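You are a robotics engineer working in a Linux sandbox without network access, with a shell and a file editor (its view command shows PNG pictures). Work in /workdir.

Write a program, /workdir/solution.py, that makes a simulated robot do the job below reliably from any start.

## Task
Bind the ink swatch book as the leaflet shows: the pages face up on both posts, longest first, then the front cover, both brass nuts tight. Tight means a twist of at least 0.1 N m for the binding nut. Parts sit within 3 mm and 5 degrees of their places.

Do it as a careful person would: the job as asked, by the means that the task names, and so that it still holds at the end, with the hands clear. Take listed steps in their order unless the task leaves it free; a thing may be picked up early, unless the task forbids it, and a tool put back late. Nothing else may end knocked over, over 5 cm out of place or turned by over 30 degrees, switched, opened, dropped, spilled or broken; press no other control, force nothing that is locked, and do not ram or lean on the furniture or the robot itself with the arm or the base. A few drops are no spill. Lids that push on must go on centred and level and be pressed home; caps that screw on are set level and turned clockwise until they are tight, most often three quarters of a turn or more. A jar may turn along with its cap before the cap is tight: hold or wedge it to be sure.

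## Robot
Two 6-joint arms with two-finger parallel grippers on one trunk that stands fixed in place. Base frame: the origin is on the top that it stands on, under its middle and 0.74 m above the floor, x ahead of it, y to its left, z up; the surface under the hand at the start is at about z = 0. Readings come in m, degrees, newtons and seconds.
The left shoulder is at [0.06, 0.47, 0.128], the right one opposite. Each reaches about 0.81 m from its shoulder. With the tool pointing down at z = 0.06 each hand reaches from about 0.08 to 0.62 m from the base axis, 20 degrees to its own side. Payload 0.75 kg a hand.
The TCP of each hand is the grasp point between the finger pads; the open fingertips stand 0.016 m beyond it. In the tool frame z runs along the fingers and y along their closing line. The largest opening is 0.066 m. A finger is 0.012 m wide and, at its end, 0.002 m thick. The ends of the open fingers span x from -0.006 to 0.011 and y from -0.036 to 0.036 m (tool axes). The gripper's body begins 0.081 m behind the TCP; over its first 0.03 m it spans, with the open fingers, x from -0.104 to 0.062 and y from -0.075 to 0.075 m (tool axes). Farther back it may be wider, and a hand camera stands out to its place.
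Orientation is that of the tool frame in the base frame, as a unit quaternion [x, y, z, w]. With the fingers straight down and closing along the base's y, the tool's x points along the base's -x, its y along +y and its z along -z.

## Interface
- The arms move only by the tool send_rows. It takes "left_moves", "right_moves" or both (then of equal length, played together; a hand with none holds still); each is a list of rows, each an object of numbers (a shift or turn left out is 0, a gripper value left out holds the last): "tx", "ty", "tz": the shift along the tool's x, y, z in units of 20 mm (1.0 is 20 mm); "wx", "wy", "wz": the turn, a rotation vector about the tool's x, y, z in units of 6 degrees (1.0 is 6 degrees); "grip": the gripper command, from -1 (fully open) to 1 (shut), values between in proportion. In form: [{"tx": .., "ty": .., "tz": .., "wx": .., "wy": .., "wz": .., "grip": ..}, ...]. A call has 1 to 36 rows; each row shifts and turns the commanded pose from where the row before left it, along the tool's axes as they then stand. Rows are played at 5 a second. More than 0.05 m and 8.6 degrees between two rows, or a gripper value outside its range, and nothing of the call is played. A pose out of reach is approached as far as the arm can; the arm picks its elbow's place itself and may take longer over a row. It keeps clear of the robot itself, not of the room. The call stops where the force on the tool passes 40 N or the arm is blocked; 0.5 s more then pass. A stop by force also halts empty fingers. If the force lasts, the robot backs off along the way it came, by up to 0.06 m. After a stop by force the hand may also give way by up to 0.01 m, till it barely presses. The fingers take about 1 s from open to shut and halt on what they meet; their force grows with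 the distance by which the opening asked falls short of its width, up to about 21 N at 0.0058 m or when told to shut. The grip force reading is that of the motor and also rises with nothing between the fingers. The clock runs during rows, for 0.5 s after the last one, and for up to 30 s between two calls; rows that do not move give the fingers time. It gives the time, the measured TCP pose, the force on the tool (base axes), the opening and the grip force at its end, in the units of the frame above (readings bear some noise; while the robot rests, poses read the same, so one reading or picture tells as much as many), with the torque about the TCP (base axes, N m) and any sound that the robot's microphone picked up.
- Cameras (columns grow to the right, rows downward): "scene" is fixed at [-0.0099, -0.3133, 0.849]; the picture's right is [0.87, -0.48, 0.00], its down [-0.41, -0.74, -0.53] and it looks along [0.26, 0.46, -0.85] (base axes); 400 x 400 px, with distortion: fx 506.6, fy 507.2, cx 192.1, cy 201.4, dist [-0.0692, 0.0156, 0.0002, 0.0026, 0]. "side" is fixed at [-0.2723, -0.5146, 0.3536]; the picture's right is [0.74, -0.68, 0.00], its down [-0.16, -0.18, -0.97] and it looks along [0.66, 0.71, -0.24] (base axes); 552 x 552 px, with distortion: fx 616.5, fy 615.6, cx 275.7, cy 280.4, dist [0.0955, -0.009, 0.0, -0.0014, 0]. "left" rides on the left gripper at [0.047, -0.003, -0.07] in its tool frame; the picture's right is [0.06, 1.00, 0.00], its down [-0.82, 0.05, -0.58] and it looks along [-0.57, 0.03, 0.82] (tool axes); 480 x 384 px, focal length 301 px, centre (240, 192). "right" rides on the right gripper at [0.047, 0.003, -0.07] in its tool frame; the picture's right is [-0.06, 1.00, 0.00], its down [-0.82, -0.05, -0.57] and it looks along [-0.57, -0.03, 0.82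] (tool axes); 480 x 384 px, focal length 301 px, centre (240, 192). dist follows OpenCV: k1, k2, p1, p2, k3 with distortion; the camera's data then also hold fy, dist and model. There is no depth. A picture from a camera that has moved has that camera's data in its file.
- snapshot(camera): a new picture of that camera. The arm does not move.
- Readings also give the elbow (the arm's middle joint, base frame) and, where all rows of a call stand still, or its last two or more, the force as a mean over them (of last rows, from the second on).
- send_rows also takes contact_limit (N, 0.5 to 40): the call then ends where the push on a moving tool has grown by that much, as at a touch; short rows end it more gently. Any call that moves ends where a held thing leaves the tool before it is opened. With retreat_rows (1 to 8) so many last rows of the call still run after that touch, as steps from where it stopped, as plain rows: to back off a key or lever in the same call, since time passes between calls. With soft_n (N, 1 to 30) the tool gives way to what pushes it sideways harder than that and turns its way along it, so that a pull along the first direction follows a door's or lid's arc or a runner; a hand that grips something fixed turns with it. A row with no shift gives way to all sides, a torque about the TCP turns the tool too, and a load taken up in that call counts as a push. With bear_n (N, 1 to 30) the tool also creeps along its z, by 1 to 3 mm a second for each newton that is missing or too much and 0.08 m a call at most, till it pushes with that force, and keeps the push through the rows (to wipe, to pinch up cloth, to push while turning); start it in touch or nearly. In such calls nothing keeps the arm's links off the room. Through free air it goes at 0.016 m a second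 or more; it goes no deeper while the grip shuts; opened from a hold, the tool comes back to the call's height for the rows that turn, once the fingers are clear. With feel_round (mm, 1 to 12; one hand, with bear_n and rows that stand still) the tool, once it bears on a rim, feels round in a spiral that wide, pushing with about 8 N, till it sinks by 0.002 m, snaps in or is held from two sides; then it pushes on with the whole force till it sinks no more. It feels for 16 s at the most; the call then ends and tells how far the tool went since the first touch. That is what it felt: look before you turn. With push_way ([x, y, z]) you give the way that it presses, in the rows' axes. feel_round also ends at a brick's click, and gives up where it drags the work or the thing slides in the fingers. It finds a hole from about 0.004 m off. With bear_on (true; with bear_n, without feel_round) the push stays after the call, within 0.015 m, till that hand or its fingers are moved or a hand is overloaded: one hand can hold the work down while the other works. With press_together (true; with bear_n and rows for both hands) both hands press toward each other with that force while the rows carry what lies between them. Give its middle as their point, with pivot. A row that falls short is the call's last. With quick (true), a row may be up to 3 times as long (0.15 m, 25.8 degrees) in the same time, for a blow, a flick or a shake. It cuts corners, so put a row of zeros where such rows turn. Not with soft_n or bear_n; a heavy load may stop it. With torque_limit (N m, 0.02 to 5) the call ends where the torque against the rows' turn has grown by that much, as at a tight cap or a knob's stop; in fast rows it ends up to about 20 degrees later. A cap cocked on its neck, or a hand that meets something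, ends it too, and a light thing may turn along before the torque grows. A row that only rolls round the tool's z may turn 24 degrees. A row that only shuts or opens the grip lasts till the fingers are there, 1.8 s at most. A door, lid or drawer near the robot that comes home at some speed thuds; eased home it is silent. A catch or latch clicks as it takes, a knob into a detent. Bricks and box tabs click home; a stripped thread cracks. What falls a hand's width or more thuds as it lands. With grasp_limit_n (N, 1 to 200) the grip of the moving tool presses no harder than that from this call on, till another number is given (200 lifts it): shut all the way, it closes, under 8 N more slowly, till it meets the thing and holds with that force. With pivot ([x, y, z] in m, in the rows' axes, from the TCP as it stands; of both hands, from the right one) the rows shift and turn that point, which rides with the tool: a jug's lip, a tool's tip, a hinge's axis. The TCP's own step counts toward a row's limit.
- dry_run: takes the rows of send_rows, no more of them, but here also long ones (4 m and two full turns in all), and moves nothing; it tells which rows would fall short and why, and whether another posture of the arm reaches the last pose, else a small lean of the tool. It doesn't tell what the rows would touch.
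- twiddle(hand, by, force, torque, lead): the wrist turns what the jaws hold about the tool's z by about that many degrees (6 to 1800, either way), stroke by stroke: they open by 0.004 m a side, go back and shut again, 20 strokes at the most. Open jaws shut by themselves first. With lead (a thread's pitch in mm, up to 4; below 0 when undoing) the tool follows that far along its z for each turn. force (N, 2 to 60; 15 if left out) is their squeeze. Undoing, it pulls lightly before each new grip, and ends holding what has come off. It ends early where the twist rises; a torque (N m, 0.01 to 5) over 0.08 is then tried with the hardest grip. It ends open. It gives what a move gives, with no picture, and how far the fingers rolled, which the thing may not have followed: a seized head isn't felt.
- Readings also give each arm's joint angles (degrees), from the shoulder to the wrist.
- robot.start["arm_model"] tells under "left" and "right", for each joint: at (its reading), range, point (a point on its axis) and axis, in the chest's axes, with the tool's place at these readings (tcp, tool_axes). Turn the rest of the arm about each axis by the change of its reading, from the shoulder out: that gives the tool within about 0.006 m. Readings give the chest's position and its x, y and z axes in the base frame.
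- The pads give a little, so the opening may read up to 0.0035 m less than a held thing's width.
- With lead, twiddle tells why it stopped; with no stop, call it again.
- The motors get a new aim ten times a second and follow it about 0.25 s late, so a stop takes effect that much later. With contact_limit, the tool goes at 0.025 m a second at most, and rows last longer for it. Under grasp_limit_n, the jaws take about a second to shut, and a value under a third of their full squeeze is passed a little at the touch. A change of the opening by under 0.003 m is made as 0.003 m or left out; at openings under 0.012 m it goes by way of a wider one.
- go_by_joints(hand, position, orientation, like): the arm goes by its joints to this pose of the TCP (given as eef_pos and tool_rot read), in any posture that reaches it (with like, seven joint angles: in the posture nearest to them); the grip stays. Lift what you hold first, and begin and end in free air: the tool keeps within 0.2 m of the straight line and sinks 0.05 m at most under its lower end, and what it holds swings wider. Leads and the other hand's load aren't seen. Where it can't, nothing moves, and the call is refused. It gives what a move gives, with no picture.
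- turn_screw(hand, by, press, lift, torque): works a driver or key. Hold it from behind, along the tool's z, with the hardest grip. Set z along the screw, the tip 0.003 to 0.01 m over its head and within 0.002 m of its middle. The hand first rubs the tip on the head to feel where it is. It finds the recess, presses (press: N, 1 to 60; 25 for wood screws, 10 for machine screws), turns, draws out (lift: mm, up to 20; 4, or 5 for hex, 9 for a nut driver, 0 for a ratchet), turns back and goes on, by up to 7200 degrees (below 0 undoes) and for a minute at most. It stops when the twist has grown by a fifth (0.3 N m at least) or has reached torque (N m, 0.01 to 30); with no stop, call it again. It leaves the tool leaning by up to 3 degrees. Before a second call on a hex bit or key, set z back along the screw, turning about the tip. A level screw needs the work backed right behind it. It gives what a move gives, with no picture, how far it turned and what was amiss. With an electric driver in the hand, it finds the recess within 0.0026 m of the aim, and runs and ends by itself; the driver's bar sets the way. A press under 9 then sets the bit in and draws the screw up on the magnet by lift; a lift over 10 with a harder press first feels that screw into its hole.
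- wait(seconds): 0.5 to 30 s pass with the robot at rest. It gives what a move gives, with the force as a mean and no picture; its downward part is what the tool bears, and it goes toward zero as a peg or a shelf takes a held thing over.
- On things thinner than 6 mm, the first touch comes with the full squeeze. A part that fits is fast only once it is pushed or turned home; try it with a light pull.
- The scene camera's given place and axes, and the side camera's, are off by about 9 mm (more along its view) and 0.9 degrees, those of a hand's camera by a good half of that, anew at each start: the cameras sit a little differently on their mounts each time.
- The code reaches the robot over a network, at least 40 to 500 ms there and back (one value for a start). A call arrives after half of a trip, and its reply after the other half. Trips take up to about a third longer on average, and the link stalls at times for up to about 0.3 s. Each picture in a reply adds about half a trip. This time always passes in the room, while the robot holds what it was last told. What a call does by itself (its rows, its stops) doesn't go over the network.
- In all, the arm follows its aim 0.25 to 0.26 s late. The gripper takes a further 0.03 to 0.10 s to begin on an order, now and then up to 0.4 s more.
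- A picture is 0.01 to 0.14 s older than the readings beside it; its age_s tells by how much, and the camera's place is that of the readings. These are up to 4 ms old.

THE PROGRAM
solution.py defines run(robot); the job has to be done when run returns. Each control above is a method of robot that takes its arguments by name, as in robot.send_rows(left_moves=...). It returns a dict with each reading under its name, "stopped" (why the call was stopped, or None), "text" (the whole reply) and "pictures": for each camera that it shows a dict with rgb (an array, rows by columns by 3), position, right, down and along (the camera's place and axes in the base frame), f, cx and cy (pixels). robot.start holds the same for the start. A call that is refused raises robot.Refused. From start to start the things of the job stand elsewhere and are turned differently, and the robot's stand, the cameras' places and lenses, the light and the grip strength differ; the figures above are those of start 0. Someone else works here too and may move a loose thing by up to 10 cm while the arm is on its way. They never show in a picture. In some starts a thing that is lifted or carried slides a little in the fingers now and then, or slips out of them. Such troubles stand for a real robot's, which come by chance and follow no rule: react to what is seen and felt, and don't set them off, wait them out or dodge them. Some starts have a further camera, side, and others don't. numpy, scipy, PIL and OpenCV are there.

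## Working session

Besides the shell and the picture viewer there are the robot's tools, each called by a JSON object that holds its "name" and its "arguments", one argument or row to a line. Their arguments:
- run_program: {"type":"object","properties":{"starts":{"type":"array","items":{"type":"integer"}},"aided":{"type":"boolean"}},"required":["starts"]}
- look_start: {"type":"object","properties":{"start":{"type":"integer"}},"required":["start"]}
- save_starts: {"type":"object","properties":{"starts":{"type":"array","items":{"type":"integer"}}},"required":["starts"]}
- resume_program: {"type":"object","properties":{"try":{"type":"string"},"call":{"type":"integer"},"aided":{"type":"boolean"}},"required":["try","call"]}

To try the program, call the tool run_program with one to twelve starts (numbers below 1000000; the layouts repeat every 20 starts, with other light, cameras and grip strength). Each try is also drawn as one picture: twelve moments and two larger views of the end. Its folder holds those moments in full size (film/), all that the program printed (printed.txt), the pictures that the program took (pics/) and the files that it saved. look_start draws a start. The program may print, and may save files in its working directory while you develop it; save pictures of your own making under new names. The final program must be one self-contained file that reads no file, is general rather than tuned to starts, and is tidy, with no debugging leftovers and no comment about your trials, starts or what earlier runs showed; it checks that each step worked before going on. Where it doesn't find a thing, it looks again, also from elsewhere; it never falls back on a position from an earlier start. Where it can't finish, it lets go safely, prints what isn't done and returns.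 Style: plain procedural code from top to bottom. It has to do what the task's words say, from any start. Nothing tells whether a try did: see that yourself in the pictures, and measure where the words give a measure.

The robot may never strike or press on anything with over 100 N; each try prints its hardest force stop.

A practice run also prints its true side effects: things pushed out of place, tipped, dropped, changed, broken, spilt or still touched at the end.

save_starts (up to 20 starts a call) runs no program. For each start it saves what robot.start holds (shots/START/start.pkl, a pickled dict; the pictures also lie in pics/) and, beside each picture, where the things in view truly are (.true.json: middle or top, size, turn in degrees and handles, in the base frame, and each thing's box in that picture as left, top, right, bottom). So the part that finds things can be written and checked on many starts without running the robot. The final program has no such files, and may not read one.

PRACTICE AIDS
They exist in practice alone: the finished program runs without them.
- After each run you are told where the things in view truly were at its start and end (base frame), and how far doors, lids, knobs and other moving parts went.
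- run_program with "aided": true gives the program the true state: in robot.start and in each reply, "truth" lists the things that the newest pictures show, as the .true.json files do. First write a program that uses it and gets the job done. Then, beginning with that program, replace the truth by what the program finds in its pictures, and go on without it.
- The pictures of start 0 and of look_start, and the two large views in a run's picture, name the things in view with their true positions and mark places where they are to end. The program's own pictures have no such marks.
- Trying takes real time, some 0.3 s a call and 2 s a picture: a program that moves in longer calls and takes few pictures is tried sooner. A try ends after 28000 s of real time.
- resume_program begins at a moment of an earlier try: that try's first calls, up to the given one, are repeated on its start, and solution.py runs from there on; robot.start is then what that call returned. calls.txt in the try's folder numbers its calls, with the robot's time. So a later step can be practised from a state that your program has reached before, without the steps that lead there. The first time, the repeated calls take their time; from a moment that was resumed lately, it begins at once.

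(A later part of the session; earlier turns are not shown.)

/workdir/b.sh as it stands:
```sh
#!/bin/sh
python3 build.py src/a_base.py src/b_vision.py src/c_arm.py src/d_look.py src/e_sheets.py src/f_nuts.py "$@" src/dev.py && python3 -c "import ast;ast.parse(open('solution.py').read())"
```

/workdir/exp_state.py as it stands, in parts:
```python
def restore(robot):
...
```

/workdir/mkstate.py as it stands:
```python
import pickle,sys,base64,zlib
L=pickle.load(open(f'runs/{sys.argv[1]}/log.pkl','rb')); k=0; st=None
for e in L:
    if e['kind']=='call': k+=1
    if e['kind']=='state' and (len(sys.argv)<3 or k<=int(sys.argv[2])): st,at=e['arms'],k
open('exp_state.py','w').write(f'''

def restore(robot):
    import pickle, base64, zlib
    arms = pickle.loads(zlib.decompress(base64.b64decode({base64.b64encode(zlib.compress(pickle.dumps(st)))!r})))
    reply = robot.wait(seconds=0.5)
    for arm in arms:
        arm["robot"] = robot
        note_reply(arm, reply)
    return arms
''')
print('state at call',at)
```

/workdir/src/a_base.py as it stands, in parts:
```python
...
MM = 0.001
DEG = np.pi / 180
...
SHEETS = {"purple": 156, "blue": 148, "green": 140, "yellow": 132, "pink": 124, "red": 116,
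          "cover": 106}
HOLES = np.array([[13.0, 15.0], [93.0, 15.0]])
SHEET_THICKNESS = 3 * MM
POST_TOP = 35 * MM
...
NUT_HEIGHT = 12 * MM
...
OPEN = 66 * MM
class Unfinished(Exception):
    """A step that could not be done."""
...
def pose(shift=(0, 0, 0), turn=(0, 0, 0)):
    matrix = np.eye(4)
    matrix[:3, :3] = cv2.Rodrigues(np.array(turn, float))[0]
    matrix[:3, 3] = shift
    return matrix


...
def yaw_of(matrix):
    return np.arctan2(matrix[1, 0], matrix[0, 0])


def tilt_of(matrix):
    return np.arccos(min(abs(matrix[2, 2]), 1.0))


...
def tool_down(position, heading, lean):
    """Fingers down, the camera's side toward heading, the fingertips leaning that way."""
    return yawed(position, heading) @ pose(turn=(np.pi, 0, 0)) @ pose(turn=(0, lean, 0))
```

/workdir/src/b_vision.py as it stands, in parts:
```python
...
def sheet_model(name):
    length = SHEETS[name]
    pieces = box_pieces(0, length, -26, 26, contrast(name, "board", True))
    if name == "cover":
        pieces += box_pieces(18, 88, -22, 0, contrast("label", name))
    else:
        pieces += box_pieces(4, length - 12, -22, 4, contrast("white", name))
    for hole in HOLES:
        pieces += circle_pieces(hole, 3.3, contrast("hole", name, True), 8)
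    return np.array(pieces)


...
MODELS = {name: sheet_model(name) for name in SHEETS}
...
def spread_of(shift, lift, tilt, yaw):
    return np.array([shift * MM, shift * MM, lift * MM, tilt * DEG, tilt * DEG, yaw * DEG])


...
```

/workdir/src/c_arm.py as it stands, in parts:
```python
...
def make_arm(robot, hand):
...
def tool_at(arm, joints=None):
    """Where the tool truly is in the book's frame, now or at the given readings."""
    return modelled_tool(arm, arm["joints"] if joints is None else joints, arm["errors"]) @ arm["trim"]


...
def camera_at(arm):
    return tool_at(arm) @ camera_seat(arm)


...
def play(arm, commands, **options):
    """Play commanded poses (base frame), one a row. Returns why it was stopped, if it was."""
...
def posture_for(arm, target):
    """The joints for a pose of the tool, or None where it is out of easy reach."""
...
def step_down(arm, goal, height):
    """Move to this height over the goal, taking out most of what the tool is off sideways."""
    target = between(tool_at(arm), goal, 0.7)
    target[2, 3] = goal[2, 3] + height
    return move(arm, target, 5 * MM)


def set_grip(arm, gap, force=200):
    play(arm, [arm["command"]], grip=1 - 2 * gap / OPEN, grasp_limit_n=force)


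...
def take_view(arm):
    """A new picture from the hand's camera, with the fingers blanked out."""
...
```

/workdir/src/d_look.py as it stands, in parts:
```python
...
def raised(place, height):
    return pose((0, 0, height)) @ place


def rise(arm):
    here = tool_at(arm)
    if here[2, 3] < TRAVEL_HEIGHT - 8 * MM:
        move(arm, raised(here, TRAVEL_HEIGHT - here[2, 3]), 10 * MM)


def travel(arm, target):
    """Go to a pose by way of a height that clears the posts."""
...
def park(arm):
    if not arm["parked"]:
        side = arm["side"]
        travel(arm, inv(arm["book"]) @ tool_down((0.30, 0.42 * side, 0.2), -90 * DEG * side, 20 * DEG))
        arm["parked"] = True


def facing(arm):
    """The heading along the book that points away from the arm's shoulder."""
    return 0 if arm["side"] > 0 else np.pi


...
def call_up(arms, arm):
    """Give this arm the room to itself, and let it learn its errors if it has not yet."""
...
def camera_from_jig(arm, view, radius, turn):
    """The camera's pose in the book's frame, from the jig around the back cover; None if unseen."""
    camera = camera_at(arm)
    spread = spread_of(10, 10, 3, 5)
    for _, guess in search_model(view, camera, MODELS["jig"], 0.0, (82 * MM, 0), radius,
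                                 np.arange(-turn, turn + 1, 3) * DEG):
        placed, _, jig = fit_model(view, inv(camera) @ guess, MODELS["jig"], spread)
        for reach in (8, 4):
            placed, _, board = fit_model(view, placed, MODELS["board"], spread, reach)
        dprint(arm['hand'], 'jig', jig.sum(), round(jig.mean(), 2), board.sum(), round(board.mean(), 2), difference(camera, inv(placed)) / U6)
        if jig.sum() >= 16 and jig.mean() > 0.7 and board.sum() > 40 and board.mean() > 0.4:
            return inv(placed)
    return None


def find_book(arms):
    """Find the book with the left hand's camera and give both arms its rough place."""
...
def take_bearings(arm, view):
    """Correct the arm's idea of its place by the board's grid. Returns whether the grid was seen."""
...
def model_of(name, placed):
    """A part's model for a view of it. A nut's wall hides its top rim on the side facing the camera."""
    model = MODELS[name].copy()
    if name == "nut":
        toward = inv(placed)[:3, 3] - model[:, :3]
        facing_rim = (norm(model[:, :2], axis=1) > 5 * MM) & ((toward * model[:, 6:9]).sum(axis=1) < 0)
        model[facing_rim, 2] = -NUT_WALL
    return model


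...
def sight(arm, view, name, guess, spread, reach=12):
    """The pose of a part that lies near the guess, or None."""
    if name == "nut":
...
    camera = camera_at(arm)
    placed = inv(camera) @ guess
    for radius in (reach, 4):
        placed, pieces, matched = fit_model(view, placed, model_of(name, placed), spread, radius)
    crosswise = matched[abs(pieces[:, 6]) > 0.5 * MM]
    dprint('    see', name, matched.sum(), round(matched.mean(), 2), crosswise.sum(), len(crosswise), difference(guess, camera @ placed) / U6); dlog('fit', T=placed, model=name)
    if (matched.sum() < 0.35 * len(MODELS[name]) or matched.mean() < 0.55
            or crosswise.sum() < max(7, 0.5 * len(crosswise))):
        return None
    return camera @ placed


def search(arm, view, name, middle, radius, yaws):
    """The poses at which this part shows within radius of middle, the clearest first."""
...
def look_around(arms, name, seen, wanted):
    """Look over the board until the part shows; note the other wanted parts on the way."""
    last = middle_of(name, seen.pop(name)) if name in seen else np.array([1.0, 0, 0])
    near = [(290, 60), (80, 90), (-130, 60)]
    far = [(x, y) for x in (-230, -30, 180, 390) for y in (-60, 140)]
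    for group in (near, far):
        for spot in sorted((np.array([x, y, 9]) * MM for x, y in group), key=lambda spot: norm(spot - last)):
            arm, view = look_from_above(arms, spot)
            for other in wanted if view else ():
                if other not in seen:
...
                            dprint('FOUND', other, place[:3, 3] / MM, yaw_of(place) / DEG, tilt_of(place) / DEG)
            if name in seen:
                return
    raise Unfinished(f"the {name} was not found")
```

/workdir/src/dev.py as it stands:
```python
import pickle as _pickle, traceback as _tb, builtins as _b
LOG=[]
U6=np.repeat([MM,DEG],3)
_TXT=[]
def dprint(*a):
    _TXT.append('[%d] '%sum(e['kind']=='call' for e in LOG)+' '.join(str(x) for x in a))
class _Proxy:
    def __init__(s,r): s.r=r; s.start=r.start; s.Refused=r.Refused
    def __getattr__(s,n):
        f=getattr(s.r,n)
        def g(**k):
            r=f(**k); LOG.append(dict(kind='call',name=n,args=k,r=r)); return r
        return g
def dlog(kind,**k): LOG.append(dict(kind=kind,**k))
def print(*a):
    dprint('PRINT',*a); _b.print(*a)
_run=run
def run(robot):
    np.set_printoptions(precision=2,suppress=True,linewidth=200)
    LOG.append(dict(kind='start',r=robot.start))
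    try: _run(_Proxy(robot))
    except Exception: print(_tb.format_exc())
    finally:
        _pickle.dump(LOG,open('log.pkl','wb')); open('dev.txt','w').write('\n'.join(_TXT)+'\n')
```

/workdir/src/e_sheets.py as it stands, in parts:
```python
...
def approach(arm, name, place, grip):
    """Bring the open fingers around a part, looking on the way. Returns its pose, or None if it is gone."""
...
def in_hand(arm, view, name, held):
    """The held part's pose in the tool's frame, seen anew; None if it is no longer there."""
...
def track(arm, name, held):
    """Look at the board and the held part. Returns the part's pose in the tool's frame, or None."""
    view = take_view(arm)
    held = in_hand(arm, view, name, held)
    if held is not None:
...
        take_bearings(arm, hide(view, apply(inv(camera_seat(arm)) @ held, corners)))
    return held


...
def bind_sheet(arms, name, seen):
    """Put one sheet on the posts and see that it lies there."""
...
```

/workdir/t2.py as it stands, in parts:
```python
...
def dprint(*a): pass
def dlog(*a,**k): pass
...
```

```bash
cd /workdir
python3 - <<'EOF'
p='src/d_look.py'; s=open(p).read()
s=s.replace('''    camera = camera_at(arm)
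    placed = inv(camera) @ guess
    for radius in (reach, 4):
''','''    if name == "nut":
        guess, spread = pose(guess[:3, 3]), np.r_[spread[:3], [0.3 * DEG] * 3]
    camera = camera_at(arm)
    placed = inv(camera) @ guess
    for radius in (reach, 4):
''')
s=s.replace('''                    for place in search(arm, view, other, spot, 0.14, np.arange(0, 360, 4) * DEG)[:1]:
                        seen[other] = place
                        dprint('FOUND', other, place[:3, 3] / MM, yaw_of(place) / DEG, tilt_of(place) / DEG)
''','''                    for place in search(arm, view, other, spot, 0.14, np.arange(0, 360, 4) * DEG):
                        if other != "nut" or norm(HOLES * MM - place[:2, 3], axis=1).min() > 13 * MM:
                            seen.setdefault(other, place)
                            dprint('FOUND', other, place[:3, 3] / MM, yaw_of(place) / DEG, tilt_of(place) / DEG)
''')
open(p,'w').write(s)
p='src/e_sheets.py'; s=open(p).read()
s=s.replace('''        length = SHEETS[name]
        corners = np.array([(x, y, z) for x in (-2, length + 2) for y in (-28, 28) for z in (0, -3)]) * MM
''','''        low, high = MODELS[name].min(axis=0) - 2 * MM, MODELS[name].max(axis=0) + 2 * MM
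        depth = NUT_HEIGHT if name == "nut" else SHEET_THICKNESS
        corners = [(x, y, z) for x in (low[0], high[0]) for y in (low[1], high[1]) for z in (0, -depth)]
''')
open(p,'w').write(s)
EOF
cat > src/f_nuts.py <<'EOF'


# ---------------------------------------------------------------- the nuts

NUT_OPENING = 40 * MM
NUT_SEAT = 8 * SHEET_THICKNESS + NUT_HEIGHT
TURNING_HEIGHT = NUT_SEAT + 8 * MM
WRIST_END = 155 * DEG
SNUG, TIGHT, TIGHT_ENOUGH = 0.07, 0.15, 0.11


def choose_nut_grip(arms, place, post):
    """An arm, and its upright grip on the nut, that reach both the nut and the post."""
    for arm in arms:
        grip = tool_down((0, 0, 5 * MM), facing(arm) - 20 * DEG * arm["side"], 0)
        if all(posture_for(arm, pose(at + (0, 0, height)) @ grip) is not None
               for at in (place[:3, 3], post + (0, 0, NUT_SEAT)) for height in (0, 50 * MM)):
            return arm, grip
    raise Unfinished("a nut is out of reach")


def lower_nut(arm, held, grip, post):
    """Slip the held nut over the post's tip. Returns whether it went on."""
    resting = post + (0, 0, POST_TOP + NUT_HEIGHT)
    upright = pose(resting - grip[:3, 3]) @ grip
    for _ in range(5):
        travel(arm, raised(upright @ pose(-held[:3, 3]), 15 * MM))
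        for height in (9, 5, 2, -1, -4, "feel", None):
            held = track(arm, "nut", held)
            if held is None:
                return False
            offset = (tool_at(arm) @ held)[:3, 3] - resting
            dprint('  nut', height, offset / MM, held[:3, 3] / MM, arm['reply'][arm['hand'] + '_ft_force'])
            if offset[2] < -2.5 * MM and norm(offset[:2]) < 2 * MM:
                return True
            if height == "feel":
                play(arm, [arm["command"]] * 3, bear_n=6, feel_round=3)
                dprint('  felt', arm['reply']['stopped'])
            elif height is None or height < 0 and norm(offset[:2]) > 2.5 * MM:
                break
            else:
                step_down(arm, upright @ pose(-held[:3, 3]), height * MM)
    return False


def nut_on_post(arm, post, height):
    """Look at the post: the middle of the top of the nut on it, or None."""
    view = take_view(arm)
    take_bearings(arm, view)
    guess = pose(post + (0, 0, height))
    place = sight(arm, view, "nut", guess, spread_of(1, 3, 1, 1))
    for place in [place] if place is not None else search(arm, view, "nut", guess[:3, 3], 12 * MM, [0]):
        if norm(place[:2, 3] - post[:2]) < 3 * MM:
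            return place[:3, 3]
    return None


def roll(arm, angle, step, **options):
    """Turn the wrist alone, clockwise from above. Returns whether it was stopped."""
    start, before = arm["command"], arm["joints"][5]
    count = int(np.ceil(abs(angle) / step))
    stopped = play(arm, [start @ pose(turn=(0, 0, angle * (i + 1) / count)) for i in range(count)], **options)
    if stopped:
        dprint('   stop:', stopped)
        play(arm, [start @ pose(turn=(0, 0, before - arm["joints"][5]))])
    return bool(stopped)


def centre_on_nut(arm, post, height):
    """Bring the open fingers around the nut on the post. Returns the height of its top, or None."""
    top = nut_on_post(arm, post, height)
    for _ in range(4):
        here = tool_at(arm)
        target = tool_down((*post[:2], TURNING_HEIGHT), yaw_of(here), 0)
        miss = here[:3, 3] - target[:3, 3]
        dprint('   centre', miss / MM, None if top is None else top / MM)
        if norm(miss[:2]) < 1.3 * MM and abs(miss[2]) < 1.5 * MM:
            break
        step_down(arm, target, 0.3 * miss[2])
    return None if top is None else top[2]


def stroke(arm, post, height, angle, step, twist):
    """Grip the nut and turn it until it resists with this twist. Returns its height and whether it did."""
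    if arm["joints"][5] - angle < -WRIST_END:
        roll(arm, arm["joints"][5] - WRIST_END, 23 * DEG)
    height = centre_on_nut(arm, post, height) or height
    set_grip(arm, 0)
    if abs(arm["gap"] - 22.5 * MM) > 3 * MM:
        raise Unfinished("a nut is no longer on its post")
    resisted = roll(arm, angle, step, torque_limit=twist)
    dprint('  stroke', round(height / MM, 1), resisted, round(arm['joints'][5] / DEG), arm['gap'], arm['reply'][arm['hand'] + '_ft_force'], arm['reply'][arm['hand'] + '_torque'], (tool_at(arm)[:3, 3] - post) / MM)
    set_grip(arm, NUT_OPENING)
    return height, resisted


def run_down(arm, post):
    """Spin the nut down the thread until it bears on the cover."""
    height = NUT_SEAT + 5 * MM
    for _ in range(18):
        height, resisted = stroke(arm, post, height, 300 * DEG, 20 * DEG, SNUG)
        if resisted and height < NUT_SEAT + 2.5 * MM:
            return
    raise Unfinished("a nut did not run down its thread")


def tighten(arm, post):
    """Short strokes until the nut holds against the full twist."""
    for twist in [TIGHT] * 6 + [TIGHT_ENOUGH] * 2:
        if stroke(arm, post, NUT_SEAT, 30 * DEG, 5 * DEG, twist)[1]:
            return
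    raise Unfinished("a nut did not come tight")


def go_to_nut(arm, post):
    """Come down around a nut that is on its post."""
    target = tool_down((*post[:2], TURNING_HEIGHT), facing(arm) - 20 * DEG * arm["side"], 0)
    travel(arm, raised(target, 25 * MM))
    set_grip(arm, NUT_OPENING)
    take_bearings(arm, take_view(arm))
    for height in (14, 6, 2):
        step_down(arm, target, height * MM)


def fit_nut(arms, post, seen):
    """Put a loose nut on the post and screw it tight. Returns the arm that did."""
    seen["nut"] = pose((82 * MM, 85 * MM, 0))
    for _ in range(6):
        look_around(arms, "nut", seen, ["nut"])
        arm, grip = choose_nut_grip(arms, seen["nut"], post)
        dprint('===== nut', arm['hand'])
        call_up(arms, arm)
        set_grip(arm, NUT_OPENING)
        place = approach(arm, "nut", seen["nut"], grip)
        if place is not None:
            taken_at = tool_at(arm)
            set_grip(arm, 0)
            dprint('  gap', arm['gap'])
            if arm["gap"] > 18 * MM:
                rise(arm)
                held = in_hand(arm, take_view(arm), "nut", inv(taken_at) @ place)
                if held is not None and lower_nut(arm, held, grip, post):
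                    set_grip(arm, NUT_OPENING)
                    if nut_on_post(arm, post, NUT_SEAT + 5 * MM) is not None:
                        run_down(arm, post)
                        tighten(arm, post)
                        return arm
                elif arm["gap"] > 18 * MM:
                    dprint('  PUT BACK')
                    travel(arm, raised(taken_at, 4 * MM))
            set_grip(arm, NUT_OPENING)
        rise(arm)
        set_grip(arm, OPEN)
    raise Unfinished("a nut could not be put on its post")
EOF
cat > exp_main.py <<'EOF'


def st(arms): dlog('state', arms=[{k: (v if not isinstance(v, (np.ndarray, list)) else v.copy()) for k, v in a.items() if k not in ('robot', 'reply')} for a in arms])


def do_nuts(arms, seen):
    posts = np.c_[HOLES * MM, (0, 0)]
    users = []
    for post in posts:
        users.append(fit_nut(arms, post, seen))
        rise(users[-1])
        set_grip(users[-1], OPEN)
        st(arms)
    for arm, post in zip(users, posts):
        call_up(arms, arm)
        dprint('===== recheck')
        go_to_nut(arm, post)
        tighten(arm, post)
        rise(arm)
    for arm in arms:
        park(arm)
    dprint('DONE')


def run(robot):
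    arms = [make_arm(robot, hand) for hand in ("left", "right")]
    seen = {}
    find_book(arms)
    for name in SHEETS:
        st(arms)
        bind_sheet(arms, name, seen)
    st(arms)
    do_nuts(arms, seen)
EOF
cat > exp_nut.py <<'EOF'


def run(robot):
    do_nuts(restore(robot), {})
EOF
sed -i 's#src/e_sheets.py#src/e_sheets.py src/f_nuts.py#' b.sh; python3 mkstate.py 014_start0; ./b.sh exp_main.py exp_state.py exp_nut.py
```

```text
state at call 545
```

{"name": "resume_program", "arguments": {
  "try": "014_start0",
  "call": 545
}}

```text
start 0: the program ran to its end; ended at 1016 s after 214 calls; force stops 0; side effects: none; picture: runs/020_start0/film.png
truly, at the start (base frame, m): purple swatch page middle [0.318, -0.085, 0.017], turned -88.0 degrees; blue swatch page middle [0.22, 0.345, 0.017], turned -93.0 degrees; green swatch page middle [0.416, -0.085, 0.017], turned -89.0 degrees; yellow swatch page middle [0.416, 0.345, 0.017], turned -87.0 degrees; pink swatch page middle [0.22, -0.085, 0.017], turned -92.0 degrees; red swatch page middle [0.318, 0.345, 0.017], turned -91.0 degrees; front cover middle [0.418, 0.13, 0.017], turned -90.0 degrees; binding nut middle [0.343, 0.175, 0.012], turned 90.0 degrees; binding nut middle [0.343, 0.085, 0.012], turned 90.0 degrees; grey project board middle [0.318, 0.13, 0.008], turned -90.0 degrees; back cover middle [0.258, 0.13, 0.023], turned -90.0 degrees; swatch book leaflet middle [0.584, 0.146, 0.133], turned -90.0 degrees
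truly, at the end (base frame, m): purple swatch page middle [0.258, 0.133, 0.011], turned -90.0 degrees; blue swatch page middle [0.258, 0.138, 0.014], turned -91.0 degrees; green swatch page middle [0.258, 0.142, 0.017], turned -90.0 degrees; yellow swatch page middle [0.258, 0.145, 0.02], turned -91.0 degrees; pink swatch page middle [0.259, 0.149, 0.023], turned -90.0 degrees; red swatch page middle [0.259, 0.153, 0.026], turned -90.0 degrees; front cover middle [0.258, 0.158, 0.029], turned -90.0 degrees; binding nut middle [0.273, 0.118, 0.037], turned 71.0 degrees; binding nut middle [0.274, 0.198, 0.037], turned 75.0 degrees; grey project board middle [0.318, 0.13, 0.008], turned -90.0 degrees; back cover middle [0.258, 0.13, 0.023], turned -90.0 degrees; swatch book leaflet middle [0.584, 0.146, 0.133], turned -90.0 degrees
```

```bash
cd /workdir && grep -v "grid\|see nut\|score" runs/020_start0/dev.txt | cut -c1-200 | head -120
```

```text
[3] FOUND nut [128.4   84.69   7.4 ] 1.5402437086982292e-05 0.06803047944483852
[3] FOUND nut [36.91 84.78  8.57] 2.523026418430194e-07 0.010148862758439237
[3] ===== nut left
[13]   grasp miss [-0.36 -0.24  0.6 ]
[14]   gap 0.0225
[19]   nut 9 [-1.32  0.88 16.57] [-0.03  0.11  5.04] [-0.1, -1.1, 1.1]
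[21]   nut 5 [-0.75  0.96  8.19] [0.17 0.05 4.66] [0.3, 0.3, 1.5]
[23]   nut 2 [-0.63 -0.54  5.01] [0.18 0.05 4.65] [-0.4, -0.5, 2.1]
[25]   nut -1 [-0.43 -0.4   2.35] [0.04 0.07 4.85] [0.9, -0.6, 1.8]
[27]   nut -4 [ 0.1  -0.06 -0.86] [0.   0.08 4.9 ] [1.0, -0.3, 2.1]
[29]   nut feel [ 0.5   0.23 -1.85] [0.13 0.05 4.61] [-0.6, 0.6, 5.7]
[30]   felt None
[31]   nut None [-0.76  0.43 -6.08] [-0.11 -0.03 -0.22] [-4.3, 3.2, 7.5]
[35]    centre [-4.82  3.47 -4.04] [13.   14.99 40.6 ]
[36]    centre [-1.21  2.03 -2.39] [13.   14.99 40.6 ]
[37]    centre [-0.41  0.96 -0.93] [13.   14.99 40.6 ]
[39]   stroke 40.6 False -143 0.0225 [-0.9, 1.6, -0.1] [0.01, -0.02, 0.07] [ 0.43 -0.21 44.46]
[42]    centre [3.05 1.52 1.64] [13.08 14.66 40.27]
[43]    centre [1.48 0.46 1.36] [13.08 14.66 40.27]
[44]    centre [-1.88 -0.6  -2.07] [13.08 14.66 40.27]
[45]    centre [-1.92 -1.89 -2.09] [13.08 14.66 40.27]
[48]   stroke 40.3 False -144 0.0225 [-0.7, -0.2, 0.0] [0.09, 0.07, 0.1] [ 1.15 -0.32 45.12]
[51]    centre [2.03 0.5  1.64] [13.12 14.65 39.72]
[52]    centre [1.04 0.85 1.4 ] [13.12 14.65 39.72]
[53]    centre [-0.8   0.83 -1.84] [13.12 14.65 39.72]
[54]    centre [-1.74  0.4  -0.81] [13.12 14.65 39.72]
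[57]   stroke 39.7 False -144 0.0225 [2.4, -1.7, 0.5] [0.12, 0.02, 0.11] [ 0.22 -1.68 44.35]
[60]    centre [ 0.79 -1.78  0.86] [13.11 14.77 38.94]
[61]    centre [-0.4   0.42  0.84] [13.11 14.77 38.94]
[63]   stroke 38.9 False -145 0.0225 [-0.8, -0.7, 0.6] [0.18, 0.09, 0.02] [-0.52  0.01 44.15]
[66]    centre [-0.58  1.73  0.22] [12.29 15.23 38.31]
[67]    centre [0.75 0.95 0.01] [12.29 15.23 38.31]
[69]   stroke 38.3 False -144 0.0225 [0.7, -0.6, -0.6] [0.02, -0.12, 0.05] [-0.4   0.24 43.53]
[72]    centre [-0.23 -1.06 -0.53] [12.32 14.21 37.89]
[74]   stroke 37.9 False -145 0.0225 [-0.4, 1.0, 0.7] [-0.05, -0.16, 0.03] [-0.67 -0.87 43.28]
[77]    centre [-0.12 -1.37 -0.74] [12.29 14.19 37.16]
[78]    centre [-0.02 -0.98 -0.74] [12.29 14.19 37.16]
[80]   stroke 37.2 False -145 0.0225 [-2.3, 1.7, -0.7] [0.04, -0.1, 0.08] [-0.47 -0.35 43.6 ]
[83]    centre [-0.22  0.03  0.19] [12.43 14.36 36.53]
[85]    stop: stopped in row 4 (left hand): the torque grew by the amount asked; the commanded pose is now the measured one
[86]   stroke 36.5 True 95 0.0225 [4.4, -0.6, -5.0] [-0.2, -0.21, -0.09] [-0.18 -1.07 46.01]
[88]    centre [ 0.9  -4.32  3.02] [11.95 15.04 35.26]
[89]    centre [ 2.66 -2.92  2.79] [11.95 15.04 35.26]
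[90]    centre [ 0.8  -0.85  1.48] [11.95 15.04 35.26]
[92]    stop: stopped in row 3 (left hand): the torque grew by the amount asked; the commanded pose is now the measured one
[93]   stroke 35.3 True 84 0.0225 [1.6, -1.6, 5.1] [0.17, 0.06, 0.17] [-0.01 -0.29 45.15]
[98] FOUND nut [37.43 84.99  7.84] 6.453149480357717e-07 0.01281406012089299
[98] FOUND nut [ 84.11 -20.86   3.88] -2.707198434733907e-06 0.03409345809251563
[98] ===== nut left
[108]   grasp miss [-0.42  0.68  1.44]
[109]   grasp miss [-0.47  0.56 -0.21]
[110]   gap 0.0225
[115]   nut 9 [-1.05 -0.75 13.49] [0.34 0.04 4.32] [-1.0, 3.3, 0.1]
[117]   nut 5 [ 2.17  1.24 11.06] [0.31 0.03 4.35] [0.5, -1.1, 1.4]
[119]   nut 2 [0.95 0.34 6.7 ] [0.38 0.03 4.29] [0.1, -1.5, 1.8]
[121]   nut -1 [-0.09 -0.74  1.65] [0.39 0.03 4.2 ] [-0.9, -0.5, 0.6]
[123]   nut -4 [-0.39  0.4   0.16] [0.4  0.05 4.2 ] [0.6, -0.2, 1.6]
[125]   nut feel [-0.71  0.25 -4.04] [0.29 0.04 4.38] [0.3, -1.0, 2.2]
[129]    centre [-0.89  0.57  1.24] [92.35 15.22 41.  ]
[131]   stroke 41.0 False -145 0.0228 [0.2, 0.0, 0.3] [-0.06, -0.07, 0.07] [-0.45 -0.76 44.34]
[134]    centre [-2.17 -0.77  0.03] [92.08 14.76 40.46]
[135]    centre [-0.52 -0.11  1.09] [92.08 14.76 40.46]
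[137]   stroke 40.5 False -144 0.0228 [-1.4, 1.1, 0.0] [0.13, 0.04, 0.06] [ 0.99  0.37 44.96]
[140]    centre [1.85 0.68 1.1 ] [93.38 14.83 39.56]
[141]    centre [-0.08 -0.29 -0.46] [93.38 14.83 39.56]
[143]   stroke 39.6 False -144 0.0225 [0.2, 0.9, 0.1] [-0.06, -0.09, 0.08] [-0.51 -1.33 43.34]
[146]    centre [-1.04 -0.65 -1.04] [92.14 14.94 38.93]
[148]   stroke 38.9 False -145 0.0225 [0.0, -1.3, -1.4] [-0.09, -0.03, 0.06] [-0.63 -0.57 42.55]
[151]    centre [-1.15 -0.55 -1.44] [92.16 15.09 38.07]
[153]   stroke 38.1 False -145 0.0225 [-0.2, 0.2, 0.3] [-0.12, -0.03, 0.07] [-0.34 -0.71 42.21]
[156]    centre [-0.78 -0.13 -1.85] [92.38 15.   37.51]
[157]    centre [-0.85 -0.11 -1.13] [92.38 15.   37.51]
[159]   stroke 37.5 False -144 0.0225 [2.3, -2.6, -0.1] [0.03, -0.01, 0.07] [ 0.1  -1.27 44.17]
[162]    centre [-0.19 -0.47  0.59] [92.89 14.73 36.81]
[164]   stroke 36.8 False -145 0.0225 [1.2, -1.6, -0.6] [-0.15, -0.01, 0.1] [-0.49 -0.28 45.01]
[167]    centre [-0.78 -0.8   1.68] [92.19 14.86 36.24]
[168]    centre [-0.15 -0.44  0.78] [92.19 14.86 36.24]
[170]    stop: stopped in row 4 (left hand): the torque grew by the amount asked; the commanded pose is now the measured one
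[171]   stroke 36.2 True 92 0.0225 [0.3, -0.2, 0.4] [0.05, 0.03, -0.18] [ 0.17  0.25 44.68]
[173]    centre [ 1.12 -0.27  0.63] [92.55 15.41 35.56]
[175]   stroke 35.6 False 63 0.0219 [-2.4, 0.1, 5.6] [0.02, -0.02, 0.18] [ 0.45 -3.57 44.17]
[177]    centre [ 0.61 -2.37  0.12] [92.94 15.85 35.7 ]
[178]    centre [-0.42 -0.26  1.45] [92.94 15.85 35.7 ]
[180]    stop: stopped in row 3 (left hand): the torque grew by the amount asked; the commanded pose is now the measured one
[181]   stroke 35.7 True 54 0.0225 [-3.8, 4.0, -1.0] [-0.04, 0.09, -0.02] [-0.16  0.4  45.64]
[184] ===== recheck
[192]    centre [-0.06 -0.13  2.4 ] [12.97 15.44 35.7 ]
[193]    centre [-2.07  0.19 -1.32] [12.97 15.44 35.7 ]
[194]    centre [-1.18 -0.33 -1.32] [12.97 15.44 35.7 ]
[196]    stop: stopped in row 4 (left hand): the torque grew by the amount asked; the commanded pose is now the measured one
[197]   stroke 35.7 True 109 0.0225 [0.2, -1.2, 0.9] [-0.1, -0.15, 0.02] [ 0.24 -0.4  43.17]
[199] ===== recheck
[207]    centre [0.15 0.18 1.74] [92.66 14.77 36.25]
[208]    centre [ 0.03  0.08 -0.04] [92.66 14.77 36.25]
[210]    stop: stopped in row 5 (left hand): the torque grew by the amount asked; the commanded pose is now the measured one
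[211]   stroke 36.2 True 111 0.0225 [3.0, -3.0, 3.3] [0.1, 0.04, -0.06] [ 0.81 -0.68 42.87]
[214] DONE
```

```bash
cd /workdir && grep "see nut" runs/020_start0/dev.txt | cut -c1-60 | awk '{print $1,$4,$5,$6,$7}' | tr '\n' ';' | cut -c1-1500; python3 - <<'EOF'
p='src/f_nuts.py'; s=open(p).read()
a=s.index("def roll("); b=s.index("def centre_on_nut")
s=s[:a]+'''def roll(arm, angle, step, **options):
    """Turn the wrist alone, clockwise from above. Returns why it was stopped, if it was."""
    count = int(np.ceil(abs(angle) / step))
    return play(arm, [arm["command"] @ pose(turn=(0, 0, angle * (i + 1) / count)) for i in range(count)], **options)


'''+s[b:]
s=s.replace('''    resisted = roll(arm, angle, step, torque_limit=twist)
''','''    start, wrist = arm["command"], arm["joints"][5]
    stopped = roll(arm, angle, step, torque_limit=twist)
    resisted = "torque" in str(stopped)
''').replace('''    set_grip(arm, NUT_OPENING)
    return height, resisted
''','''    set_grip(arm, NUT_OPENING)
    if stopped:
        dprint('   stop:', stopped[:70])
        play(arm, [start @ pose(turn=(0, 0, wrist - arm["joints"][5]))] * 2)
    return height, resisted
''')
s=s.replace("    for _ in range(4):\n        here = tool_at(arm)","    for _ in range(3):\n        here = tool_at(arm)").replace("if norm(miss[:2]) < 1.3 * MM and abs(miss[2]) < 1.5 * MM:","if norm(miss[:2]) < 1.7 * MM and abs(miss[2]) < 2 * MM:")
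s=s.replace('(9, 5, 2, -1, -4, "feel", None)','(9, 5, 2, -1, -4, -4, "feel", None)')
open(p,'w').write(s)
p='src/d_look.py'; s=open(p).read()
s=s.replace("matched.mean() < 0.55\n","matched.mean() < (0.68 if name == \"nut\" else 0.55)\n")
open(p,'w').write(s)
EOF
./b.sh exp_main.py
```

```text
[3] 33 0.92 24 26;[3] 36 1.0 26 26;[3] 17 0.47 13 26;[3] 13 0.36 10 26;[7] 35 0.97 26 26;[9] 36 1.0 26 26;[12] 32 0.89 25 26;[16] 27 0.96 21 22;[19] 25 0.93 20 22;[21] 27 0.96 22 22;[23] 25 0.89 20 22;[25] 27 0.96 22 22;[27] 26 0.93 21 22;[29] 27 0.96 22 22;[31] 24 0.86 18 22;[33] 32 0.89 24 26;[35] 32 0.94 24 25;[42] 34 0.94 25 26;[51] 32 0.89 24 26;[60] 29 0.81 21 26;[66] 30 0.83 22 26;[72] 35 0.97 26 26;[77] 33 0.92 24 26;[83] 35 0.97 26 26;[88] 34 0.94 24 26;[98] 36 1.0 26 26;[98] 29 0.81 21 26;[98] 22 0.61 16 26;[98] 12 0.33 8 26;[102] 34 0.94 24 26;[104] 35 0.97 25 26;[107] 33 0.92 24 26;[112] 25 0.89 21 22;[115] 28 1.0 22 22;[117] 27 1.0 22 22;[119] 26 0.96 21 22;[121] 28 1.0 22 22;[123] 28 1.0 22 22;[125] 28 1.0 22 22;[127] 35 0.97 26 26;[129] 31 0.86 25 26;[134] 33 0.92 24 26;[140] 33 0.92 24 26;[146] 33 0.92 24 26;[151] 31 0.86 23 26;[156] 32 0.89 23 26;[162] 32 0.89 24 26;[167] 33 0.92 26 26;[173] 34 0.94 24 26;[177] 33 0.92 24 26;[192] 34 0.94 25 26;[207] 33 0.92 24 26;
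```

{"name": "run_program", "arguments": {
  "starts": [1,2,3,4,5,6]
}}

```text
start 1: the program ran to its end; ended at 305 s after 225 calls; force stops 0; side effects: none; picture: runs/021_start1/film.png
truly, at the start (base frame, m): purple swatch page middle [0.318, -0.085, 0.017], turned -88.0 degrees; blue swatch page middle [0.22, 0.345, 0.017], turned -93.0 degrees; green swatch page middle [0.416, -0.085, 0.017], turned -89.0 degrees; yellow swatch page middle [0.416, 0.345, 0.017], turned -87.0 degrees; pink swatch page middle [0.22, -0.085, 0.017], turned -92.0 degrees; red swatch page middle [0.318, 0.345, 0.017], turned -91.0 degrees; front cover middle [0.418, 0.13, 0.017], turned -90.0 degrees; binding nut middle [0.343, 0.175, 0.012], turned 90.0 degrees; binding nut middle [0.342, 0.077, 0.012], turned -166.0 degrees; grey project board middle [0.318, 0.13, 0.008], turned -90.0 degrees; swatch book leaflet middle [0.582, 0.151, 0.133], turned -90.0 degrees; back cover middle [0.258, 0.13, 0.023], turned -90.0 degrees
truly, at the end (base frame, m): purple swatch page middle [0.258, 0.134, 0.012], turned -90.0 degrees; blue swatch page middle [0.259, 0.137, 0.027], turned -90.0 degrees; green swatch page middle [0.416, -0.085, 0.017], turned -89.0 degrees; yellow swatch page middle [0.416, 0.345, 0.017], turned -87.0 degrees; pink swatch page middle [0.22, -0.085, 0.017], turned -92.0 degrees; red swatch page middle [0.318, 0.345, 0.017], turned -91.0 degrees; front cover middle [0.418, 0.13, 0.017], turned -90.0 degrees; binding nut middle [0.343, 0.175, 0.012], turned 90.0 degrees; binding nut middle [0.342, 0.077, 0.012], turned -166.0 degrees; back cover middle [0.258, 0.13, 0.023], turned -90.0 degrees; grey project board middle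 [0.318, 0.13, 0.008], turned -90.0 degrees; swatch book leaflet middle [0.582, 0.151, 0.133], turned -90.0 degrees
Traceback (most recent call last):
  File "solution.py", line 1132, in run
    try: _run(_Proxy(robot))
         ~~~~^^^^^^^^^^^^^^^
  File "solution.py", line 1109, in run
    bind_sheet(arms, name, seen)
    ~~~~~~~~~~^^^^^^^^^^^^^^^^^^
  File "solution.py", line 924, in bind_sheet
    raise Unfinished(f"the {name} sheet could not be put on the posts")
<run_path>.Unfinished: the blue sheet could not be put on the posts

start 2: the program ran to its end; ended at 859 s after 589 calls; force stops 0; side effects: none; picture: runs/021_start2/film.png
truly, at the start (base frame, m): purple swatch page middle [0.318, -0.135, 0.017], turned -88.0 degrees; blue swatch page middle [0.22, 0.295, 0.017], turned -93.0 degrees; green swatch page middle [0.416, -0.135, 0.017], turned -89.0 degrees; yellow swatch page middle [0.416, 0.295, 0.017], turned -87.0 degrees; pink swatch page middle [0.22, -0.135, 0.017], turned -92.0 degrees; red swatch page middle [0.318, 0.295, 0.017], turned -91.0 degrees; front cover middle [0.418, 0.08, 0.017], turned -90.0 degrees; binding nut middle [0.343, 0.125, 0.012], turned 90.0 degrees; binding nut middle [0.343, 0.035, 0.012], turned 90.0 degrees; grey project board middle [0.318, 0.08, 0.008], turned -90.0 degrees; back cover middle [0.258, 0.08, 0.023], turned -90.0 degrees; swatch book leaflet middle [0.586, 0.08, 0.133], turned -90.0 degrees
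truly, at the end (base frame, m): purple swatch page middle [0.261, 0.082, 0.011], turned -90.0 degrees; blue swatch page middle [0.26, 0.086, 0.014], turned -90.0 degrees; green swatch page middle [0.261, 0.09, 0.017], turned -89.0 degrees; yellow swatch page middle [0.261, 0.093, 0.02], turned -90.0 degrees; pink swatch page middle [0.261, 0.098, 0.023], turned -90.0 degrees; red swatch page middle [0.261, 0.101, 0.026], turned -89.0 degrees; front cover middle [0.261, 0.107, 0.029], turned -90.0 degrees; binding nut middle [0.276, 0.067, 0.037], turned 73.0 degrees; binding nut middle [0.275, 0.147, 0.037], turned 74.0 degrees; grey project board middle [0.321, 0.078, 0.008], turned -90.0 degrees; back cover middle [0.261, 0.078, 0.023], turned -90.0 degrees; swatch book leaflet middle [0.586, 0.08, 0.133], turned -90.0 degrees

start 3: the program ran to its end; ended at 196 s after 106 calls; force stops 0; side effects: none; picture: runs/021_start3/film.png
truly, at the start (base frame, m): purple swatch page middle [0.368, -0.035, 0.017], turned -88.0 degrees; blue swatch page middle [0.27, 0.395, 0.017], turned -93.0 degrees; green swatch page middle [0.466, -0.035, 0.017], turned -89.0 degrees; yellow swatch page middle [0.466, 0.395, 0.017], turned -87.0 degrees; pink swatch page middle [0.27, -0.035, 0.017], turned -92.0 degrees; red swatch page middle [0.368, 0.395, 0.017], turned -91.0 degrees; front cover middle [0.468, 0.18, 0.017], turned -90.0 degrees; binding nut middle [0.393, 0.225, 0.012], turned 90.0 degrees; binding nut middle [0.392, 0.145, 0.012], turned 75.0 degrees; back cover middle [0.308, 0.18, 0.023], turned -90.0 degrees; grey project board middle [0.368, 0.18, 0.008], turned -90.0 degrees; swatch book leaflet middle [0.636, 0.18,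 0.133], turned -90.0 degrees
truly, at the end (base frame, m): purple swatch page middle [0.309, 0.183, 0.024], turned -90.0 degrees; blue swatch page middle [0.27, 0.395, 0.017], turned -93.0 degrees; green swatch page middle [0.466, -0.035, 0.017], turned -89.0 degrees; yellow swatch page middle [0.466, 0.395, 0.017], turned -87.0 degrees; pink swatch page middle [0.27, -0.035, 0.017], turned -92.0 degrees; red swatch page middle [0.368, 0.395, 0.017], turned -91.0 degrees; front cover middle [0.468, 0.18, 0.017], turned -90.0 degrees; binding nut middle [0.393, 0.225, 0.012], turned 90.0 degrees; binding nut middle [0.392, 0.145, 0.012], turned 75.0 degrees; back cover middle [0.308, 0.18, 0.023], turned -90.0 degrees; grey project board middle [0.368, 0.18, 0.008], turned -90.0 degrees; swatch book leaflet middle [0.636, 0.18, 0.133], turned -90.0 degrees
Traceback (most recent call last):
  File "solution.py", line 1132, in run
    try: _run(_Proxy(robot))
         ~~~~^^^^^^^^^^^^^^^
  File "solution.py", line 1109, in run
    bind_sheet(arms, name, seen)
    ~~~~~~~~~~^^^^^^^^^^^^^^^^^^
  File "solution.py", line 924, in bind_sheet
    raise Unfinished(f"the {name} sheet could not be put on the posts")
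<run_path>.Unfinished: the purple sheet could not be put on the posts

start 4: the program ran to its end; ended at 304 s after 208 calls; force stops 0; side effects: none; picture: runs/021_start4/film.png
truly, at the start (base frame, m): purple swatch page middle [0.368, -0.135, 0.017], turned -88.0 degrees; blue swatch page middle [0.27, 0.295, 0.017], turned -93.0 degrees; green swatch page middle [0.466, -0.135, 0.017], turned -89.0 degrees; yellow swatch page middle [0.466, 0.295, 0.017], turned -87.0 degrees; pink swatch page middle [0.27, -0.135, 0.017], turned -92.0 degrees; red swatch page middle [0.368, 0.295, 0.017], turned -91.0 degrees; front cover middle [0.468, 0.08, 0.017], turned -90.0 degrees; binding nut middle [0.38, 0.131, 0.012], turned 63.0 degrees; binding nut middle [0.393, 0.035, 0.012], turned 90.0 degrees; back cover middle [0.308, 0.08, 0.023], turned -90.0 degrees; grey project board middle [0.368, 0.08, 0.008], turned -90.0 degrees; swatch book leaflet middle [0.633, 0.079, 0.133], turned -90.0 degrees
truly, at the end (base frame, m): purple swatch page middle [0.308, 0.084, 0.012], turned -90.0 degrees; blue swatch page middle [0.309, 0.087, 0.024], turned -90.0 degrees; green swatch page middle [0.466, -0.135, 0.017], turned -89.0 degrees; yellow swatch page middle [0.466, 0.295, 0.017], turned -87.0 degrees; pink swatch page middle [0.27, -0.135, 0.017], turned -92.0 degrees; red swatch page middle [0.368, 0.295, 0.017], turned -91.0 degrees; front cover middle [0.468, 0.08, 0.017], turned -90.0 degrees; binding nut middle [0.38, 0.131, 0.012], turned 63.0 degrees; binding nut middle [0.393, 0.035, 0.012], turned 90.0 degrees; back cover middle [0.308, 0.08, 0.023], turned -90.0 degrees; grey project board middle [0.368, 0.08, 0.008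], turned -90.0 degrees; swatch book leaflet middle [0.633, 0.079, 0.133], turned -90.0 degrees
Traceback (most recent call last):
  File "solution.py", line 1132, in run
    try: _run(_Proxy(robot))
         ~~~~^^^^^^^^^^^^^^^
  File "solution.py", line 1109, in run
    bind_sheet(arms, name, seen)
    ~~~~~~~~~~^^^^^^^^^^^^^^^^^^
  File "solution.py", line 924, in bind_sheet
    raise Unfinished(f"the {name} sheet could not be put on the posts")
<run_path>.Unfinished: the blue sheet could not be put on the posts

start 5: the program ran to its end; ended at 260 s after 149 calls; force stops 0; side effects: none; picture: runs/021_start5/film.png
truly, at the start (base frame, m): purple swatch page middle [0.318, -0.185, 0.017], turned -88.0 degrees; blue swatch page middle [0.22, 0.245, 0.017], turned -93.0 degrees; green swatch page middle [0.416, -0.185, 0.017], turned -89.0 degrees; yellow swatch page middle [0.416, 0.245, 0.017], turned -87.0 degrees; pink swatch page middle [0.22, -0.185, 0.017], turned -92.0 degrees; red swatch page middle [0.318, 0.245, 0.017], turned -91.0 degrees; front cover middle [0.418, 0.03, 0.017], turned -90.0 degrees; binding nut middle [0.343, 0.075, 0.012], turned 90.0 degrees; binding nut middle [0.356, 0.01, 0.012], turned 154.0 degrees; grey project board middle [0.318, 0.03, 0.008], turned -90.0 degrees; back cover middle [0.258, 0.03, 0.023], turned -90.0 degrees; swatch book leaflet middle [0.586, 0.03, 0.133], turned -90.0 degrees
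truly, at the end (base frame, m): purple swatch page middle [0.259, 0.035, 0.028], turned -90.0 degrees; blue swatch page middle [0.22, 0.245, 0.017], turned -93.0 degrees; green swatch page middle [0.416, -0.185, 0.017], turned -89.0 degrees; yellow swatch page middle [0.416, 0.245, 0.017], turned -87.0 degrees; pink swatch page middle [0.22, -0.185, 0.017], turned -92.0 degrees; red swatch page middle [0.318, 0.245, 0.017], turned -91.0 degrees; front cover middle [0.418, 0.03, 0.017], turned -90.0 degrees; binding nut middle [0.343, 0.075, 0.012], turned 90.0 degrees; binding nut middle [0.356, 0.01, 0.012], turned 154.0 degrees; back cover middle [0.258, 0.031, 0.023], turned -90.0 degrees; grey project board middle [0.318, 0.03, 0.008], turned -90.0 degrees; swatch book leaflet middle [0.586, 0.03, 0.133], turned -90.0 degrees
Traceback (most recent call last):
  File "solution.py", line 1132, in run
    try: _run(_Proxy(robot))
         ~~~~^^^^^^^^^^^^^^^
  File "solution.py", line 1109, in run
    bind_sheet(arms, name, seen)
    ~~~~~~~~~~^^^^^^^^^^^^^^^^^^
  File "solution.py", line 924, in bind_sheet
    raise Unfinished(f"the {name} sheet could not be put on the posts")
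<run_path>.Unfinished: the purple sheet could not be put on the posts

start 6: the program ran to its end; ended at 111 s after 73 calls; force stops 0; side effects: none; picture: runs/021_start6/film.png
truly, at the start (base frame, m): purple swatch page middle [0.318, -0.085, 0.017], turned -88.0 degrees; blue swatch page middle [0.22, 0.345, 0.017], turned -93.0 degrees; green swatch page middle [0.416, -0.085, 0.017], turned -89.0 degrees; yellow swatch page middle [0.416, 0.345, 0.017], turned -87.0 degrees; pink swatch page middle [0.22, -0.085, 0.017], turned -92.0 degrees; red swatch page middle [0.318, 0.345, 0.017], turned -91.0 degrees; front cover middle [0.418, 0.13, 0.017], turned -90.0 degrees; binding nut middle [0.343, 0.175, 0.012], turned 90.0 degrees; binding nut middle [0.363, 0.088, 0.012], turned -50.0 degrees; grey project board middle [0.318, 0.13, 0.008], turned -90.0 degrees; back cover middle [0.258, 0.13, 0.023], turned -90.0 degrees; swatch book leaflet middle [0.586, 0.13, 0.133], turned -90.0 degrees
truly, at the end (base frame, m): purple swatch page middle [0.259, 0.133, 0.024], turned -90.0 degrees; blue swatch page middle [0.22, 0.345, 0.017], turned -93.0 degrees; green swatch page middle [0.416, -0.085, 0.017], turned -89.0 degrees; yellow swatch page middle [0.416, 0.345, 0.017], turned -87.0 degrees; pink swatch page middle [0.22, -0.085, 0.017], turned -92.0 degrees; red swatch page middle [0.318, 0.345, 0.017], turned -91.0 degrees; front cover middle [0.418, 0.13, 0.017], turned -90.0 degrees; binding nut middle [0.343, 0.175, 0.012], turned 90.0 degrees; binding nut middle [0.363, 0.088, 0.012], turned -50.0 degrees; back cover middle [0.258, 0.13, 0.023], turned -90.0 degrees; grey project board middle [0.318, 0.13,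 0.008], turned -90.0 degrees
Traceback (most recent call last):
  File "solution.py", line 1132, in run
    try: _run(_Proxy(robot))
         ~~~~^^^^^^^^^^^^^^^
  File "solution.py", line 1109, in run
    bind_sheet(arms, name, seen)
    ~~~~~~~~~~^^^^^^^^^^^^^^^^^^
  File "solution.py", line 923, in bind_sheet
    look_around(arms, name, seen, [name])
    ~~~~~~~~~~~^^^^^^^^^^^^^^^^^^^^^^^^^^
  File "solution.py", line 772, in look_around
    raise Unfinished(f"the {name} was not found")
<run_path>.Unfinished: the purple was not found
```

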